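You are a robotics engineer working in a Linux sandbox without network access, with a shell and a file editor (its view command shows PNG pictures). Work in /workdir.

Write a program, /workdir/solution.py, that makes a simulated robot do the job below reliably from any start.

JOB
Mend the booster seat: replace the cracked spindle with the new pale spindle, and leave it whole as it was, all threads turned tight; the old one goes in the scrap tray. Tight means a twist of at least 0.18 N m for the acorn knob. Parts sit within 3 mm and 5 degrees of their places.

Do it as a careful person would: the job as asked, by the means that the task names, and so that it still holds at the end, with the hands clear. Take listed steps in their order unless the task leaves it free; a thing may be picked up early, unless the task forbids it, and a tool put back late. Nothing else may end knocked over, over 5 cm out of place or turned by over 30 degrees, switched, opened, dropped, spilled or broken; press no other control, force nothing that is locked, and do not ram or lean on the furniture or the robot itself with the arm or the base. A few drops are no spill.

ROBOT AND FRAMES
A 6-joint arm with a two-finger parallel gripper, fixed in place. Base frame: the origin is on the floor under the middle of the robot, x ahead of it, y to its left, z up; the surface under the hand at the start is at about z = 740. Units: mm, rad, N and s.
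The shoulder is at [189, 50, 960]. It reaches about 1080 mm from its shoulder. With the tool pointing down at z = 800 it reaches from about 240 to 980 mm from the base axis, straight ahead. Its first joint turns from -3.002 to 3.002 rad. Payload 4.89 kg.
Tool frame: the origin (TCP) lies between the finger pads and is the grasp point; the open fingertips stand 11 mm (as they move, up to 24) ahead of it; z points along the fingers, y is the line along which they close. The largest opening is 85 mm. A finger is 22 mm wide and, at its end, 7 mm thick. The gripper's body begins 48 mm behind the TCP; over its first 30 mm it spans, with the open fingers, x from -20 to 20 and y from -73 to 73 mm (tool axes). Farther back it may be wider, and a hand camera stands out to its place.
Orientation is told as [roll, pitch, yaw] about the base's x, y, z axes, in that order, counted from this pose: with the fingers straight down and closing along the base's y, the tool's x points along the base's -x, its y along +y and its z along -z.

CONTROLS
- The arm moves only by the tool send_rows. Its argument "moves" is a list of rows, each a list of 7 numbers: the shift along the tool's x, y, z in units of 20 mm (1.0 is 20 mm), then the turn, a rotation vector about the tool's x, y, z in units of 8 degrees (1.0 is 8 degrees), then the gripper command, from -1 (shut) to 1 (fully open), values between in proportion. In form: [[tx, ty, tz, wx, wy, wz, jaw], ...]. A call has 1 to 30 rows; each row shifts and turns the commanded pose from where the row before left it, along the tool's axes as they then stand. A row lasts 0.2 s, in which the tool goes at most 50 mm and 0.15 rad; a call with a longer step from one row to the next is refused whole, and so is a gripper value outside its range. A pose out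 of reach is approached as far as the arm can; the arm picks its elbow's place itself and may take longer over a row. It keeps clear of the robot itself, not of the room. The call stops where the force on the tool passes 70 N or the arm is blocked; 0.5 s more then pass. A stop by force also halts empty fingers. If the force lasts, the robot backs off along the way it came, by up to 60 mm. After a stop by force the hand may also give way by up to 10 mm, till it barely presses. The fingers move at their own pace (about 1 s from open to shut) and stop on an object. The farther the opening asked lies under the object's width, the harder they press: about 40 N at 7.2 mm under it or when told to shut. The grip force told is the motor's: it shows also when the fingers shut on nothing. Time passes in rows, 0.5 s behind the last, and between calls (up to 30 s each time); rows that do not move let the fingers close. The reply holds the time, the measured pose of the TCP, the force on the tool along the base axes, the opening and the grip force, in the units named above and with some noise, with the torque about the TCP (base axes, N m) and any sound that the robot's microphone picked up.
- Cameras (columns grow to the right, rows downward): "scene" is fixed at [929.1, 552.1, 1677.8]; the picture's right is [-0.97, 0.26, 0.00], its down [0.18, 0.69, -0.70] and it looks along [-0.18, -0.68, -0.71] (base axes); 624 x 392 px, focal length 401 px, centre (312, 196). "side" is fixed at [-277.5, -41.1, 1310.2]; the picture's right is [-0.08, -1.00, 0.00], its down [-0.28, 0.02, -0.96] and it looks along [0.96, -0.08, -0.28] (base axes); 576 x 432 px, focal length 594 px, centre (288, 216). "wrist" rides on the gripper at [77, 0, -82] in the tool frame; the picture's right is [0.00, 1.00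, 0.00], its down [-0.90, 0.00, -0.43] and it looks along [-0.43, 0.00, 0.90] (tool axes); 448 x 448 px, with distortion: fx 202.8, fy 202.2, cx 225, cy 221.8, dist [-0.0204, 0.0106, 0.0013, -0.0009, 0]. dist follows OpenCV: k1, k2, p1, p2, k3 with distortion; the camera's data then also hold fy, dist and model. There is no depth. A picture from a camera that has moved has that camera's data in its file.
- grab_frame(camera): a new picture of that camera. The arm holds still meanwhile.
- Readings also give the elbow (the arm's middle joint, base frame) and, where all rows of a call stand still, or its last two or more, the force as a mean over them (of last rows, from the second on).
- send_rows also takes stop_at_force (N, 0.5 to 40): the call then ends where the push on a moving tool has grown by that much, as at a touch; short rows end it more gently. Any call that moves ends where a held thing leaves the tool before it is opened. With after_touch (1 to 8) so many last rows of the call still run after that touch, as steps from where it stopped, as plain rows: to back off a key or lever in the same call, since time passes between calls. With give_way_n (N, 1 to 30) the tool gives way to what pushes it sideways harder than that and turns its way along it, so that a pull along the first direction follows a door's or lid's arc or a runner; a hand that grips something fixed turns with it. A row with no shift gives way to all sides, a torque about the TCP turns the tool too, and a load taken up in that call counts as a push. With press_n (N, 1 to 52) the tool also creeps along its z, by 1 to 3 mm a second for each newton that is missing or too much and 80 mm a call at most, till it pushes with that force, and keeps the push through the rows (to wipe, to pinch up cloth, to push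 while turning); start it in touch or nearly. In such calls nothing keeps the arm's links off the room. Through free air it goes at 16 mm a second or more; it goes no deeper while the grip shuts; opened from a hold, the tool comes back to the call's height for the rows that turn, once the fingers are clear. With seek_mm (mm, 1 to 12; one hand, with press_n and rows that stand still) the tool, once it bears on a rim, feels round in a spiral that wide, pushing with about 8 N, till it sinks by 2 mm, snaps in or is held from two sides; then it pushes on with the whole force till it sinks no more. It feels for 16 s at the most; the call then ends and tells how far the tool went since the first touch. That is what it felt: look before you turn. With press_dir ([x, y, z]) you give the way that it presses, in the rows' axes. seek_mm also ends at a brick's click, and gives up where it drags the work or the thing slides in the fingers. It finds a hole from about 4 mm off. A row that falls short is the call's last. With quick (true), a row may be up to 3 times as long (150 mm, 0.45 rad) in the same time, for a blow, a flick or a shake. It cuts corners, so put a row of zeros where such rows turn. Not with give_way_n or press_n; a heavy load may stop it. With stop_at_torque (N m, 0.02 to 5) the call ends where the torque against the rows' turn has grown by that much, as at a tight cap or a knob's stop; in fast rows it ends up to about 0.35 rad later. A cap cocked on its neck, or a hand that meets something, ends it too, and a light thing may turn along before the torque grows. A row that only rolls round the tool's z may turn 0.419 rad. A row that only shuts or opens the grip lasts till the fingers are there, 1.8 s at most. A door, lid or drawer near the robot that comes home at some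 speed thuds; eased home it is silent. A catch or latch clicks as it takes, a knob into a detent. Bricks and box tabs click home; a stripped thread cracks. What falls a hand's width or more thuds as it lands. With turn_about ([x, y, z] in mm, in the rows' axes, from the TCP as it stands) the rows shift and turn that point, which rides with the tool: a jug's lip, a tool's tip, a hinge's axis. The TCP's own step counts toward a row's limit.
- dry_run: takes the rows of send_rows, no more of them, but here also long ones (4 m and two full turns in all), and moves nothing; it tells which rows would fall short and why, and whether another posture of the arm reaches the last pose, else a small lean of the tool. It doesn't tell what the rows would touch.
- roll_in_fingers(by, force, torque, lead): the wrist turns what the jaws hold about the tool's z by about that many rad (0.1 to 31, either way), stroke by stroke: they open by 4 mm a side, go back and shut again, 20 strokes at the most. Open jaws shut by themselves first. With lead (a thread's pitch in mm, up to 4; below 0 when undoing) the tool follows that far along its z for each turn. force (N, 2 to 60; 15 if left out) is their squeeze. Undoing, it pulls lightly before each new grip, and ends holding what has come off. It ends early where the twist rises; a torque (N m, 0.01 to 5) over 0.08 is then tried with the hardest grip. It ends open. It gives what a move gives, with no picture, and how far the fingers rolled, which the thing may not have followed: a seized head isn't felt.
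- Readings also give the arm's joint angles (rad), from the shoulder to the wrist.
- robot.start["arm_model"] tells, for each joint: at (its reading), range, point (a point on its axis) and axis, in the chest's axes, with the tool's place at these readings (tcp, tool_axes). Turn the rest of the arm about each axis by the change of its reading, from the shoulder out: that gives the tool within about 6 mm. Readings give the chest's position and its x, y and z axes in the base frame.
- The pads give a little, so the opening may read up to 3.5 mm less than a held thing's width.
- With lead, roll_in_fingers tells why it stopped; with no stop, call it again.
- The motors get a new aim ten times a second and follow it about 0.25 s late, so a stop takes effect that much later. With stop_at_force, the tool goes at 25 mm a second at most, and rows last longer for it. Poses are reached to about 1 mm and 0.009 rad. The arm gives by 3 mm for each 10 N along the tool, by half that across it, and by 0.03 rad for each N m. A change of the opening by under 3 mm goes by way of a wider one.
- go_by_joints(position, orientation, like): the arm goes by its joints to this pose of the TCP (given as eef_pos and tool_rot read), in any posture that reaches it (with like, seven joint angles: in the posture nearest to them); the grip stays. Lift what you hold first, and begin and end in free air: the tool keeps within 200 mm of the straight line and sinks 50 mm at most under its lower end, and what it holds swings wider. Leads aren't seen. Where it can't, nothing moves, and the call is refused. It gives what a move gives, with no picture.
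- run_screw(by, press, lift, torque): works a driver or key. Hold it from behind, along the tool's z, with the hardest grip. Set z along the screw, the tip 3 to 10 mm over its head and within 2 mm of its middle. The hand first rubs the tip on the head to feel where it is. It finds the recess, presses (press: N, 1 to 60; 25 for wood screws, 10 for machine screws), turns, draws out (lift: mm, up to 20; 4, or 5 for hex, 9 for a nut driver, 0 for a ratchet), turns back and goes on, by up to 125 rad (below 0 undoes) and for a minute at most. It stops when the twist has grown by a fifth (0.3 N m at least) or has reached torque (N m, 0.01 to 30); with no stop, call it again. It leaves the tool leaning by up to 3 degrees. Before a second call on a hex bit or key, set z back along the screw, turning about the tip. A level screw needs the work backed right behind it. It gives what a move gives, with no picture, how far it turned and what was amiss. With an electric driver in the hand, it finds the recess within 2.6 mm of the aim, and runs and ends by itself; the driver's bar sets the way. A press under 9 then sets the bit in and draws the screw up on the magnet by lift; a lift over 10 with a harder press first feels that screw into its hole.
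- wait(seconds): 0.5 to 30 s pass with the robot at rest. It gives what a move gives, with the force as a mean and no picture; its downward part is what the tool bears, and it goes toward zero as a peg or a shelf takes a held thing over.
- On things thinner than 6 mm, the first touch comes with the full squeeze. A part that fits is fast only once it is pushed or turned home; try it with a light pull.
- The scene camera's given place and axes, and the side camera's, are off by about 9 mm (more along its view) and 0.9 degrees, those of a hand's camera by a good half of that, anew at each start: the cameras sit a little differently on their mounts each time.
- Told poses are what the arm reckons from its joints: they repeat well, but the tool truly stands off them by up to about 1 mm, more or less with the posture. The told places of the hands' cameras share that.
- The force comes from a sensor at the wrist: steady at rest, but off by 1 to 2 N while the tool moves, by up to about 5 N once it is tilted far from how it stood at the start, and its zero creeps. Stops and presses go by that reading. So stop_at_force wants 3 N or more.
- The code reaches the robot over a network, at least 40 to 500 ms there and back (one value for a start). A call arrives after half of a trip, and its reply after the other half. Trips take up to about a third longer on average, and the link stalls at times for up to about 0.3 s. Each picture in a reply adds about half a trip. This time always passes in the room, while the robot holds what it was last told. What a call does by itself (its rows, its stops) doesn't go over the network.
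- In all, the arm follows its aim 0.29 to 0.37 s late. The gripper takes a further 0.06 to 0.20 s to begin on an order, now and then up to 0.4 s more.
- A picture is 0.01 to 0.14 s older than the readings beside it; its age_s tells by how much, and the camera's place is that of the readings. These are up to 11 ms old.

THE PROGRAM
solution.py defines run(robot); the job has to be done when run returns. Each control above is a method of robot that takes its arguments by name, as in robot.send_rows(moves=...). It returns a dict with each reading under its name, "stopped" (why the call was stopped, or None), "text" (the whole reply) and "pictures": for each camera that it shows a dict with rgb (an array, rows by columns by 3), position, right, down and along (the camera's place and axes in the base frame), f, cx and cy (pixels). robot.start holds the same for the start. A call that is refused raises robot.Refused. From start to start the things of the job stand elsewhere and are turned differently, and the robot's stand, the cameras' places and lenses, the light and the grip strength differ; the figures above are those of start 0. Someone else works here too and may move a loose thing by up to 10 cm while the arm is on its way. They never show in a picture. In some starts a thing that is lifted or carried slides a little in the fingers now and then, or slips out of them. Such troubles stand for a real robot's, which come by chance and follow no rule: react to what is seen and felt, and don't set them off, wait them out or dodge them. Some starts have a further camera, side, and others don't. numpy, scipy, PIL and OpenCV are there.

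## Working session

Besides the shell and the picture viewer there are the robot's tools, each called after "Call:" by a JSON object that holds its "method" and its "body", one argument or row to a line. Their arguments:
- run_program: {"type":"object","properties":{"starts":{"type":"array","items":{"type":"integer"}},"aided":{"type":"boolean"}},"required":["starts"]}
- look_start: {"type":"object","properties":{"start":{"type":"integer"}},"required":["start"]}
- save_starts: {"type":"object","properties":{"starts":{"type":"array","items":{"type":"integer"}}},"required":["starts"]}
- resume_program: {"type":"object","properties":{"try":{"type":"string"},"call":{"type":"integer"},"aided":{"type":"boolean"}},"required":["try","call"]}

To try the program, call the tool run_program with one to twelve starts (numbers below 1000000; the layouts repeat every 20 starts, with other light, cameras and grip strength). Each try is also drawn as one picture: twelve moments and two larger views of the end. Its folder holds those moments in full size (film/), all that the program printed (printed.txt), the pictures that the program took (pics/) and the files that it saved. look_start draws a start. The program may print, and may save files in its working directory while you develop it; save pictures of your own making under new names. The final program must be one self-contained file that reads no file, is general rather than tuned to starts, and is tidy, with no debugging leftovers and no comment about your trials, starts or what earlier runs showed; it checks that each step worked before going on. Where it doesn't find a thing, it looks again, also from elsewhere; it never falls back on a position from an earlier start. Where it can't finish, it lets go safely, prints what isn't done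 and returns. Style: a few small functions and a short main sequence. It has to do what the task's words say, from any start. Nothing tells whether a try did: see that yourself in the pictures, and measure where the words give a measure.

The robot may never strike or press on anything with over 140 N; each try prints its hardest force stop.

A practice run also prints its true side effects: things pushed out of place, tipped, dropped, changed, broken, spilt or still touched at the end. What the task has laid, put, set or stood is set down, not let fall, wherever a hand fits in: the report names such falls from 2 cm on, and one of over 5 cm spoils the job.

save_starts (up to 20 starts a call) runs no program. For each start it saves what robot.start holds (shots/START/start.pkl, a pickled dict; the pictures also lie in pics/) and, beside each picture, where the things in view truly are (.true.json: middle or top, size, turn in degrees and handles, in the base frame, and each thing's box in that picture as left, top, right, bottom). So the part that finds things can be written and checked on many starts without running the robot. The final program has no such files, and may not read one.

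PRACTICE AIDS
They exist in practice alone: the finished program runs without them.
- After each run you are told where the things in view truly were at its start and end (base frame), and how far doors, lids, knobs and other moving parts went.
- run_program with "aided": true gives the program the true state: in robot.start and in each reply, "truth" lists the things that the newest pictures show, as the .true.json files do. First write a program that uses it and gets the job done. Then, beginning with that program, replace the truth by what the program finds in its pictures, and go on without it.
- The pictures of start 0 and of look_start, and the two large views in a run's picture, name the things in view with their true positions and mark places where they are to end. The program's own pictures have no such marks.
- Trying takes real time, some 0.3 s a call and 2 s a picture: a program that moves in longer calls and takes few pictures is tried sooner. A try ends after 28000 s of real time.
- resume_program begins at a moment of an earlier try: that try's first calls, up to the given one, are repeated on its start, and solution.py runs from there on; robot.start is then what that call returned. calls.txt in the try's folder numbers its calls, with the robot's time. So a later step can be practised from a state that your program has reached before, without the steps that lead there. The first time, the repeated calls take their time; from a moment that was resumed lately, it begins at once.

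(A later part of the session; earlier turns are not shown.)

View /workdir/v/m.png

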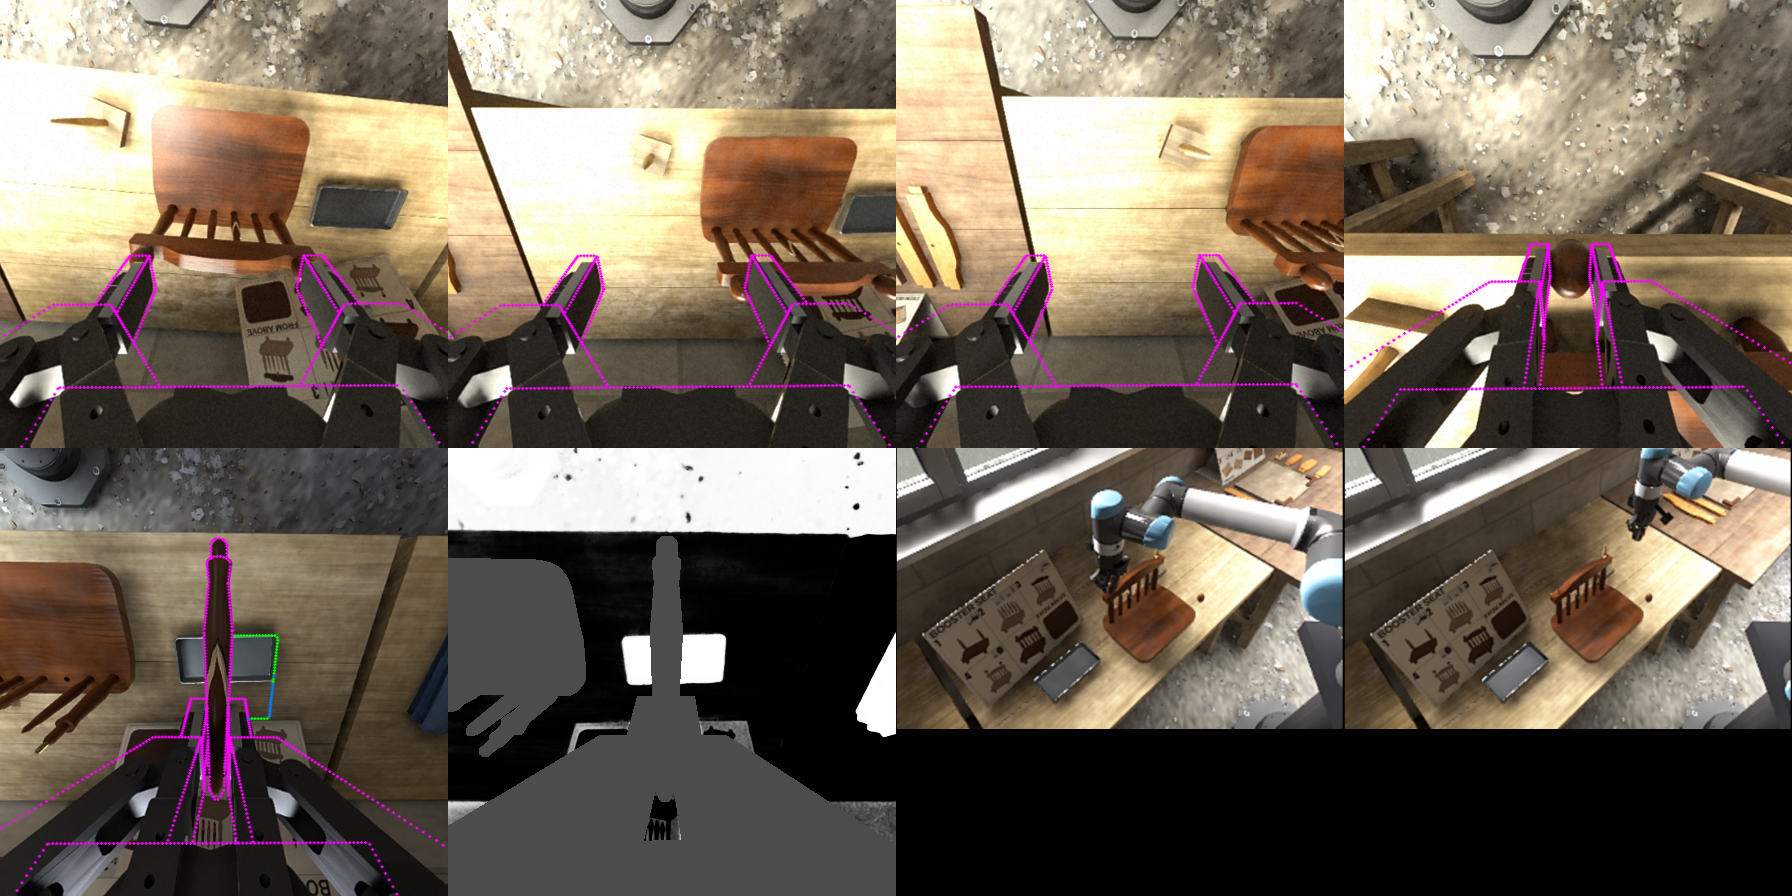

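```bash
cd /workdir/dev; sed -n 1,520p prog.py
```

```text
"""Mend the booster seat: swap its cracked spindle for the new pale one.

Lengths are in mm and angles in degrees. Poses are 4 x 4 matrices. A part's frame has its origin under the part's
middle and z up; the seat's has it on the bench under the rail, with x along the rail and y towards the back.
"""
import cv2
import numpy as np
from numpy.linalg import inv, norm
from scipy.ndimage import gaussian_filter1d, map_coordinates
from scipy.spatial import cKDTree
from scipy.spatial.transform import Rotation
from scipy.special import expit

BENCH = 740.0
SEAT_TOP = 74.0
SOCKET_FLOOR = 60.0
RAIL_BOTTOM = 199.0
KNOB_BOTTOM = 229.0
STUD_LENGTH = 12.0
THREAD_LENGTH = 6.5
POSTS = (105.0, -105.0)
SOCKETS = (-63.0, -21.0, 21.0, 63.0)
SPINDLE_LENGTH = 151.0
STAND_FLOOR = 10.0
TRAY_FLOOR = 4.0

STROKE = 310.0
STROKE_LEAD = STROKE / 360
TIGHT = 0.3
TRIES = 5


class Setback(Exception):
    """A step did not work out and may be tried again."""


def require(condition, complaint):
    if not condition:
        raise Setback(complaint)


# ---------------------------------------------------------------- poses

def shift(x=0.0, y=0.0, z=0.0):
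    pose = np.eye(4)
    pose[:3, 3] = x, y, z
    return pose


def turn(x=0.0, y=0.0, z=0.0):
    pose = np.eye(4)
    pose[:3, :3] = Rotation.from_rotvec([x, y, z], degrees=True).as_matrix()
    return pose


def nudge(six):
    return shift(*six[:3]) @ turn(*six[3:])


def as_six(pose):
    return np.r_[pose[:3, 3], Rotation.from_matrix(pose[:3, :3]).as_rotvec(degrees=True)]


def apply(pose, points):
    return np.asarray(points, float) @ pose[:3, :3].T + pose[:3, 3]


def hand(x=0.0, y=0.0, z=0.0, yaw=0.0, pitch=0.0):
    """A tool pose pointing down, the camera on the -y side at yaw 0; pitch lowers the camera's side."""
    return shift(x, y, z) @ turn(z=90 + yaw) @ turn(y=180 - pitch)


def bearing(vector):
    return np.degrees(np.arctan2(vector[1], vector[0]))


def nearest_turn(angle, to):
    return to + (angle - to + 180) % 360 - 180


# ---------------------------------------------------------------- shapes
# A solid is a stack of rings (rings x points x 3) and a shape is a list of solids.

def capped(rings):
    rings = np.asarray(rings, float)
    first, last = (np.broadcast_to(ring.mean(0), ring.shape)[None] for ring in rings[[0, -1]])
    return [np.concatenate([first, rings, last])]


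def lathe(profile, sides=20):
    """A turned shape, from its (height, radius) profile."""
    angle = np.arange(sides) * 2 * np.pi / sides
    return capped([np.c_[r * np.cos(angle), r * np.sin(angle), np.full(sides, z)] for z, r in profile])


def prism(plan, low, high, taper=1):
    return capped([np.c_[np.multiply(plan, scale), np.full(len(plan), z)] for z, scale in ((low, taper), (high, 1))])


def mirrored(half):
    return half + [(-x, y) for x, y in reversed(half)]


def slab(length, width, low, high):
    return prism(mirrored([(length / 2, -width / 2), (length / 2, width / 2)]), low, high)


def moved(pose, shape):
    return [apply(pose, solid) for solid in shape]


def on_posts(shape):
    return [solid for x in POSTS for solid in moved(shift(x), shape)]


SEAT_PLAN = [(100, -187.8), (113.3, -186.3), (125.7, -179.9), (135.3, -168.1), (138.8, -150.5), (140.4, -90),
             (141.3, -60), (139.7, -35), (136, -10), (132.6, 9.5), (125.3, 22.1), (109.3, 29.6)]
POST_PROFILE = [(74, 11.3), (89, 8.4), (124, 12.3), (182, 8.1), (199, 11), (199, 6), (224, 6), (227.5, 4), (227.5, 3),
                (241, 3)]
SPINDLE_PROFILE = [(0, 3.5), (2, 5), (14, 5), (14, 7.2), (26, 5.9), (56, 8.4), (139, 4.2), (146, 4.2), (151, 1.5)]
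KNOB_PROFILE = [(0, 10.5), (3, 10.8), (10, 13.1), (15, 13.8), (19.5, 13.9), (25, 12.1), (29, 9.9), (32.5, 7.1), (35, 2)]
RAIL_FACE = [(129.5, 0), (129.7, 22), (128, 27.2), (122, 30), (82.4, 30), (58.3, 43), (49.7, 46), (19.3, 49.6)]
TRAY_PLAN = [(93.5, -49.2), (98.5, -44.2), (98.5, 44.2), (93.5, 49.2)]

SEAT = prism(mirrored(SEAT_PLAN), 50, SEAT_TOP) + on_posts(lathe(POST_PROFILE))
SPINDLE = lathe(SPINDLE_PROFILE)
KNOB = lathe(KNOB_PROFILE)
RAIL = moved(turn(x=90), prism(mirrored(RAIL_FACE), -11, 11)) + on_posts(lathe([(29.9, 6.4), (30.1, 6.4)]))
STAND = lathe([(-STAND_FLOOR, 48), (14, 48)], 12)
TRAY = prism(mirrored(TRAY_PLAN), 0, 25, (0.92, 0.82))


def hand_shape(width):
    """A slightly generous hull of the gripper as its camera sees it, in the tool frame."""
    y, tip = width / 2, np.interp(width, [0, 30, 60, 85], [24, 23, 18.5, 11])
    pad = [(y - 0.5, tip + 1), (y - 0.5, tip - 40), (y + 10, tip - 40), (y + 10, tip + 1)]
    links = [(y - 0.5, tip - 38), (12, -58), (12, -75), (75, -75), (y * 0.4 + 60, -55), (y + 20, tip - 38)]
    finger = moved(turn(z=90) @ turn(x=90), prism(pad, -12, 12) + prism(links, -18, 18))
    return finger + moved(turn(z=180), finger) + slab(42, 80, -75, -54)


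def faces(solid):
    """The four corners and the outward area vector of each face."""
    following = np.roll(solid, -1, 1)
    a, b, c, d = solid[:-1], following[:-1], following[1:], solid[1:]
    area = np.cross(c - a, d - b) / 2
    area[[0, -1]] = area[[0, -1]].mean(1, keepdims=True)
    return a, b, c, d, area


def surface(shape, count):
    """Points spread evenly over a shape, with their outward normals."""
    a, b, c, d, area = (np.concatenate([part.reshape(-1, 3) for part in parts]) for parts in zip(*map(faces, shape)))
    total = np.cumsum(norm(area, axis=1))
    k = np.searchsorted(total, (np.arange(count) + 0.5) / count * total[-1])
    u, v = (np.arange(count) * [[0.7549], [0.5698]] % 1)[..., None]
    points = (a[k] * (1 - u) + b[k] * u) * (1 - v) + (d[k] * (1 - u) + c[k] * u) * v
    return points, area[k] / norm(area[k], axis=1, keepdims=True)


def hidden(points, eye, shape):
    """Which points lie behind the shape, seen from the eye."""
    covered = np.zeros(len(points), bool)
    for solid in shape:
        a, b, c, d = (corner.reshape(-1, 3) - eye for corner in faces(solid)[:4])
        triangles = np.concatenate([np.stack([a, b, c], 2), np.stack([a, c, d], 2)])
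        weights = inv(triangles[np.linalg.det(triangles) < -1e-3]) @ (points - eye).T
        covered |= ((weights.min(1) > 0) & (weights.sum(1) > 1)).any(0)
    return covered


def outline(shape, eye, spacing):
    """Points and tangents along the silhouettes and sharp edges that face the eye, spacing radians apart."""
    starts, ends = [], []
    for solid in shape:
        a, b, _, d, area = faces(solid)
        normal = area / (norm(area, axis=2, keepdims=True) + 1e-9)
        front = (normal * (eye - a)).sum(2) > 0
        lengthwise = front != np.roll(front, 1, 1)
        sharp = (normal[1:] * normal[:-1]).sum(2) < 0.3
        around = (front[1:] != front[:-1]) | (front[1:] & sharp)
        starts += [a[lengthwise], a[1:][around]]
        ends += [d[lengthwise], b[1:][around]]
    start = np.concatenate(starts)
    edge = np.concatenate(ends) - start
    length = norm(edge, axis=1)
    angle = length / norm(start + edge / 2 - eye, axis=1)
    total = np.cumsum(angle)
    marks = np.arange(spacing / 2, total[-1], spacing)
    k = np.searchsorted(total, marks)
    return start[k] + edge[k] * (1 - (total[k] - marks) / angle[k])[:, None], edge[k] / length[k, None]


# ---------------------------------------------------------------- pictures

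class View:
    """An undistorted picture. mount corrects the camera's told pose; blind is what the hand puts in its way."""

    def __init__(self, picture, mount=None, blind=()):
        self.focal = np.array([picture["f"], picture.get("fy", picture["f"])])
        self.centre = np.array([picture["cx"], picture["cy"]])
        self.size = np.array(picture["rgb"].shape[1::-1])
        lens = np.array([[self.focal[0], 0, self.centre[0]], [0, self.focal[1], self.centre[1]], [0, 0, 1]])
        maps = cv2.initUndistortRectifyMap(lens, np.array(picture.get("dist", [0] * 5), float), None, lens,
                                           tuple(self.size), cv2.CV_32FC1)
        self.rgb = cv2.remap(np.float32(picture["rgb"]), *maps, cv2.INTER_CUBIC,
                             borderMode=cv2.BORDER_REPLICATE).clip(0, 255)
        self.told = shift(*picture["position"])
        self.told[:3, :3] = Rotation.from_matrix(np.c_[picture["right"], picture["down"], picture["along"]]).as_matrix()
        self.mount = np.zeros(6) if mount is None else mount
        self.blind = list(blind)

    @property
    def pose(self):
        return self.told @ nudge(self.mount)

    def project(self, points, pose=None):
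        local = apply(inv(self.pose if pose is None else pose), points)
        return local[..., :2] / np.maximum(local[..., 2:], 1) * self.focal + self.centre

    def colours(self, pixels):
        return np.stack([map_coordinates(self.rgb[..., k], [pixels[..., 1], pixels[..., 0]], order=1, mode="nearest")
                         for k in range(3)], -1)

    def evidence(self, colour, known):
        """How well each pixel has the colour, from 0 to 1; NaN where the hand or a known shape is."""
        level = np.log(cv2.GaussianBlur(self.rgb, (0, 0), 0.7) + 3)
        image = colour(level[..., 0] - level[..., 1], level[..., 1] - level[..., 2], self.rgb[..., 1])
        mask = np.zeros(image.shape, np.uint8)
        for solid in self.blind + list(known):
            for quad in self.project(np.stack(faces(solid)[:4], 2)).reshape(-1, 4, 2):
                cv2.fillConvexPoly(mask, np.int32(quad.clip(-1e4, 1e4).round()), 1)
        return np.where(cv2.dilate(mask, np.ones((5, 5))), np.nan, image).astype(np.float32)


# Colours are told apart by the logarithms of red over green and of green over blue, and by the green level.

def red(warm, yellow, bright):
    glaring = expit((warm - yellow - 0.04) / 0.02) * expit((warm - 0.12) / 0.02)
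    return np.maximum(expit((warm - 0.3) / 0.03), glaring)


def grey(warm, yellow, bright):
    return expit((0.13 - yellow) / 0.025) * expit((0.12 - warm) / 0.025)


def ochre(warm, yellow, bright):
    around = cv2.GaussianBlur(yellow, (0, 0), 12)
    return expit((yellow - around - 0.07) / 0.025) * expit((yellow - warm - 0.07) / 0.025)


def bare_wood(warm, yellow, bright):
    wood = expit((yellow - warm - 0.03) / 0.02) * expit((yellow - 0.13) / 0.02) * expit((0.27 - warm) / 0.02)
    return np.maximum(wood, expit((bright - 225) / 5))


def plan_view(views, images, grid, height):
    """The mean evidence at the points of a level grid; 0.3 where no view shows them."""
    points = np.dstack([grid, np.full(grid.shape[:2], height)])
    seen = np.array([cv2.remap(image, np.float32(view.project(points)), None, cv2.INTER_LINEAR, borderValue=np.nan)
                     for view, image in zip(views, images)])
    return (np.nansum(seen, 0) + 0.03) / (np.isfinite(seen).sum(0) + 0.1)


def level_grid(centre, cells, step):
    offsets = np.arange(-cells, cells + 1) * step
    return np.dstack(np.meshgrid(offsets, offsets, indexing="ij")) + centre[:2]


def silhouette_probes(shape, eye, margin):
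    """Pairs of points just inside and just outside the shape's silhouette."""
    points, normals = surface(shape, 600)
    outside = points + margin * normals
    pairs = np.stack([points - 5 * normals, outside], 1)[~hidden(2 * outside - eye, eye, shape)]
    return pairs[::max(1, len(pairs) // 60)]


def search(shape, colour, views, rests, centre, radius, known=(), step=4.0, eye=(0, 0, 1e4)):
    """The pose in which the shape stands out best by its colour, and by how much (up to 1).

    rests are the ways it may lie, as poses at x = y = 0; each is tried everywhere within radius of centre.
    """
    probes = [np.rint(silhouette_probes(moved(rest, shape), np.array(eye), 3 * step) / [step, step, 6]).astype(int)
              for rest in rests]
    every = np.concatenate(probes).reshape(-1, 3)
    cells, border = int(radius / step), abs(every[:, :2]).max()
    grid, images = level_grid(centre, cells + border, step), [view.evidence(colour, known) for view in views]
    plans = {z: np.float32(plan_view(views, images, grid, 6 * z)) for z in set(every[:, 2])}

    def window(x, y, z):
        return plans[z][border + x:border + x + 2 * cells + 1, border + y:border + y + 2 * cells + 1]

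    best = -1.0, None
    for rest, pairs in zip(rests, probes):
        score = sum(window(*inside) - window(*outside) for inside, outside in pairs) / len(pairs)
        x, y = np.unravel_index(score.argmax(), score.shape)
        if score[x, y] > best[0]:
            best = score[x, y], shift(*grid[border + x, border + y]) @ rest
    return best[1], best[0]


def visible_outline(view, shape, others):
    """The outline points of a shape that the view shows, with their normals in the picture."""
    eye = view.pose[:3, 3]
    points, tangents = outline(shape, eye, 3.0 / view.focal[0])
    pixels = view.project(points)
    keep = ((pixels > 6) & (pixels < view.size - 7)).all(1)
    points, tangents, pixels = points[keep], tangents[keep], pixels[keep]
    ray = (points - eye) / norm(points - eye, axis=1, keepdims=True)
    side = np.cross(tangents, ray)
    side /= norm(side, axis=1, keepdims=True) + 1e-9
    keep = ~hidden(points - 0.7 * ray, eye, shape)
    for margin in (-1.5, 1.5):
        keep &= ~hidden(points + margin * side - 3 * ray, eye, view.blind + list(others))
    along = view.project(points + 0.1 * tangents) - pixels
    normals = along[:, ::-1] * [1, -1] / (norm(along, axis=1, keepdims=True) + 1e-9)
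    return points[keep], normals[keep]


def edge_offsets(view, pixels, normals, reach):
    """The distance along each normal to the likeliest colour edge, and that edge's contrast."""
    steps = np.arange(-reach - 2, reach + 2.1, 0.5)
    line = pixels[:, None] + steps[:, None] * normals[:, None]
    across = normals[:, None, ::-1] * [1, -1]
    colour = sum(view.colours(line + k * across) for k in (-1, 0, 1)) / 3
    slope = gaussian_filter1d(colour, 1.2, axis=1, order=1) * 2
    tint = slope - colour * ((slope * colour).sum(2) / ((colour ** 2).sum(2) + 30))[..., None]
    contrast = np.sqrt((slope ** 2).sum(2) + 8 * (tint ** 2).sum(2))
    peak = (contrast > np.roll(contrast, 1, 1)) & (contrast >= np.roll(contrast, -1, 1)) & (abs(steps) <= reach)
    best = (peak * np.sqrt(contrast) * np.exp(-(steps / reach) ** 2)).argmax(1).clip(1, len(steps) - 2)
    rows = np.arange(len(best))
    before, top, after = (contrast[rows, best + k] for k in (-1, 0, 1))
    fine = (0.25 * (after - before) / np.maximum(2 * top - before - after, 1e-6)).clip(-0.5, 0.5)
    return steps[best] + fine, top * peak[rows, best]


def fit(shape, pose, views, slack, others=(), reaches=(6, 4, 2.5, 2), mount_slack=(0,) * 6):
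    """Fit the shape's outline to the edges in the views; returns the pose and the share of the outline found.

    slack is the expected error of each of the pose's six parameters (0 holds it), and mount_slack that of the hand
    camera's mount, which is then refined in place. reaches are the pixels searched in each round.
    """
    slack = np.r_[slack, mount_slack].astype(float)
    free = np.flatnonzero(slack)
    state = np.r_[np.zeros(6), views[0].mount]

    def pixels(view, points, at):
        return view.project(apply(pose @ nudge(at[:6]), points), view.told @ nudge(at[6:]))

    def along_normals(at):
        return np.concatenate([(pixels(view, points, at) * normals).sum(1) for view, points, normals in seen])

    for reach in reaches:
        now = pose @ nudge(state[:6])
        outlines = [visible_outline(view, moved(now, shape), others) for view in views]
        seen = [(view, apply(inv(now), points), normals) for view, (points, normals) in zip(views, outlines)
                if len(points)]
        if sum(len(points) for _, points, _ in seen) < 12:
            return pose, 0.0
        jacobian = np.stack([along_normals(state + np.eye(12)[k] / 100) - along_normals(state) for k in free], 1) * 100
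        for _ in range(2):
            offset, contrast = np.concatenate(
                [edge_offsets(view, pixels(view, points, state), normals, reach) for view, points, normals in seen], 1)
            step = np.zeros(len(free))
            for _ in range(8):
                miss = offset - jacobian @ step
                weight = contrast ** 2 / (contrast ** 2 + 100) / (1 + (4 * miss / reach) ** 2) / 2
                step = np.linalg.solve(jacobian.T * weight @ jacobian + np.diag(slack[free] ** -2),
                                       jacobian.T * weight @ offset - state[free] / slack[free] ** 2)
            state[free] += step
        views[0].mount[:] = state[6:]
    distance = np.concatenate([norm(apply(now, points) - view.pose[:3, 3], axis=1) for view, points, _ in seen])
    return pose @ nudge(state[:6]), np.mean((abs(miss) < np.maximum(0.8, 120 / distance)) & (contrast > 4))


# ---------------------------------------------------------------- the arm

def lean_and_yaw(pose):
    """Split a tool's orientation into its lean from straight down (a rotation vector) and its yaw."""
    axis = np.cross([0, 0, -1], pose[:3, 2])
    lean = axis / (norm(axis) + 1e-9) * np.degrees(np.arctan2(norm(axis), -pose[2, 2]))
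    return lean, bearing(-(turn(*-lean) @ pose)[:2, 0])


def wrist_points(pose):
    """The centres of the wrist's three joints, from the hand back, and of the shoulder."""
    centre, shoulder = apply(pose, [0, 0, -242]), np.array([60.0, 0, 960])
    out = (centre - shoulder)[:2]
    side = turn(z=bearing(out) - np.degrees(np.arcsin(min(1, 134 / norm(out)))))[:3, 1]
    back = np.cross(pose[:3, 2], side)
    second = centre - 100 * back / norm(back)
    return centre, second, second - 127 * side, shoulder


def in_reach(pose):
    *_, first, shoulder = wrist_points(pose)
    return norm(first - shoulder) < 812


def wrist_roll(pose):
    """The last joint's angle in this pose."""
    centre, second, *_ = wrist_points(pose)
    x, y, _ = (second - centre) @ pose[:3, :3]
    return bearing((x, -y))


def pulled_in(pose):
    """The pose, brought towards the robot as far as the arm's reach needs."""
    while not in_reach(pose):
        pose = shift(*-5 * pose[:2, 3] / norm(pose[:2, 3])) @ pose
    return pose


def arm_spheres(pose, opening):
    """Centres and radii of spheres that cover the hand, its camera and the wrist."""
    y = opening / 2
    finger = [(0, y + 2, 12, 11), (0, y + 4, -5, 13), (0, y + 10, -28, 19), (0, 28 + y / 2, -60, 22)]
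    body = [(77, 0, -90, 25), (-48, 0, -88, 28)] + [(0, 0, z, 42) for z in range(-95, -280, -30)]
    local = np.array(finger + [(x, -y, z, r) for x, y, z, r in finger] + body)
    centre, second, first, shoulder = wrist_points(pose)
    elbow = (first + shoulder) / 2 + [0, 0, 200]
    links = np.concatenate([np.linspace(a, a + (b - a) * part, 5) for a, b, part in
                            ((centre, second, 1.3), (second, first, 1.25), (first, elbow, 0.5))])
    return np.r_[apply(pose, local[:, :3]), links], np.r_[local[:, 3], np.full(len(links), 44)]


class Arm:
    """Moves the tool, always starting from where it is measured to be."""

    def __init__(self, robot):
        self.robot = robot
        self.reading = robot.start
        self.opening = min(85.0, self.width)

    @property
    def pose(self):
        pose = shift(*self.reading["eef_pos"])
        pose[:3, :3] = Rotation.from_euler("xyz", self.reading["tool_rot"]).as_matrix()
        return pose @ turn(y=180)

    @property
    def width(self):
        return self.reading["width"]

    @property
    def roll(self):
        """The last joint's angle."""
        return np.degrees(self.reading["joint angles"][-1])

    def send(self, steps, **options):
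        """Send steps (shift and turn in the tool's axes), one a row; returns whether something stopped them."""
        rows = [[*map(float, np.divide(step, [20, 20, 20, 8, 8, 8])), self.opening / 42.5 - 1] for step in steps]
        for first in range(0, len(rows), 30):
            self.reading = self.robot.send_rows(moves=rows[first:first + 30], **options)
            if self.reading["stopped"]:
                return True
        return False

    def steps_to(self, target):
        """Steps along the straight line to the target, turning the way that keeps the last joint in its range."""
        start = self.pose
        (lean, yaw), (end_lean, end_yaw) = lean_and_yaw(start), lean_and_yaw(target)
        base = np.degrees(self.reading["joint angles"][0])
        yaw = nearest_turn(yaw, base - self.roll)
        end_yaw = nearest_turn(end_yaw, base + bearing(target[:2, 3]) - bearing(start[:2, 3]))
        count = int(max(norm((target - start)[:3, 3]) / 40, (norm(end_lean - lean) + abs(end_yaw - yaw)) / 8)) + 1
        way = np.linspace(np.r_[start[:3, 3], lean, yaw], np.r_[target[:3, 3], end_lean, end_yaw], count + 1)
        poses = [nudge(point[:6]) @ turn(z=point[6]) @ turn(y=180) for point in way]
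        return [as_six(inv(before) @ after) for before, after in zip(poses, poses[1:])]

    def move(self, target):
        """Go to the target through free air."""
        require(in_reach(target), "a place is out of reach")
        for _ in range(2):
            require(not self.send(self.steps_to(target) + [np.zeros(6)]), self.reading["stopped"])
            if norm((target - self.pose)[:3, 3]) < 4:
                return
        raise Setback("the arm did not get to its place")

    def feel(self, target, force=4):
        """Go gently towards the target; returns whether something stopped the hand."""
        return self.send(self.steps_to(target), stop_at_force=force)

    def spin(self, angle, advance=0.0, **options):
        """Roll about the tool's z (clockwise, seen from behind), advancing along it."""
        count = int(abs(angle) / 23.5) + 1
        return self.send([np.array([0, 0, advance, 0, 0, angle]) / count] * count, **options)

    def grip(self, opening):
        self.opening = opening
        self.send([np.zeros(6)])


# ---------------------------------------------------------------- what is where

class Thing:
    """A thing's shape and pose. The pose follows its holder: the seat, the arm or nothing."""

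    def __init__(self, name, shape, colour, thickness=0.0, home=None):
        self.name, self.shape, self.colour, self.thickness, self.home = name, shape, colour, thickness, home
        self.holder = self.offset = None
        self.lost = False

    @property
    def pose(self):
        return self.offset if self.holder is None else self.holder.pose @ self.offset

    def put(self, pose, holder=None):
        self.holder, self.offset = holder, pose if holder is None else inv(holder.pose) @ pose
        self.lost = False


class Bench:
    """The arm and what is known of the things on the bench."""

    def __init__(self, robot):
        self.robot, self.arm = robot, Arm(robot)
        self.mount = np.zeros(6)
        self.overviews = []
        self.seat = Thing("seat", SEAT, red)
```

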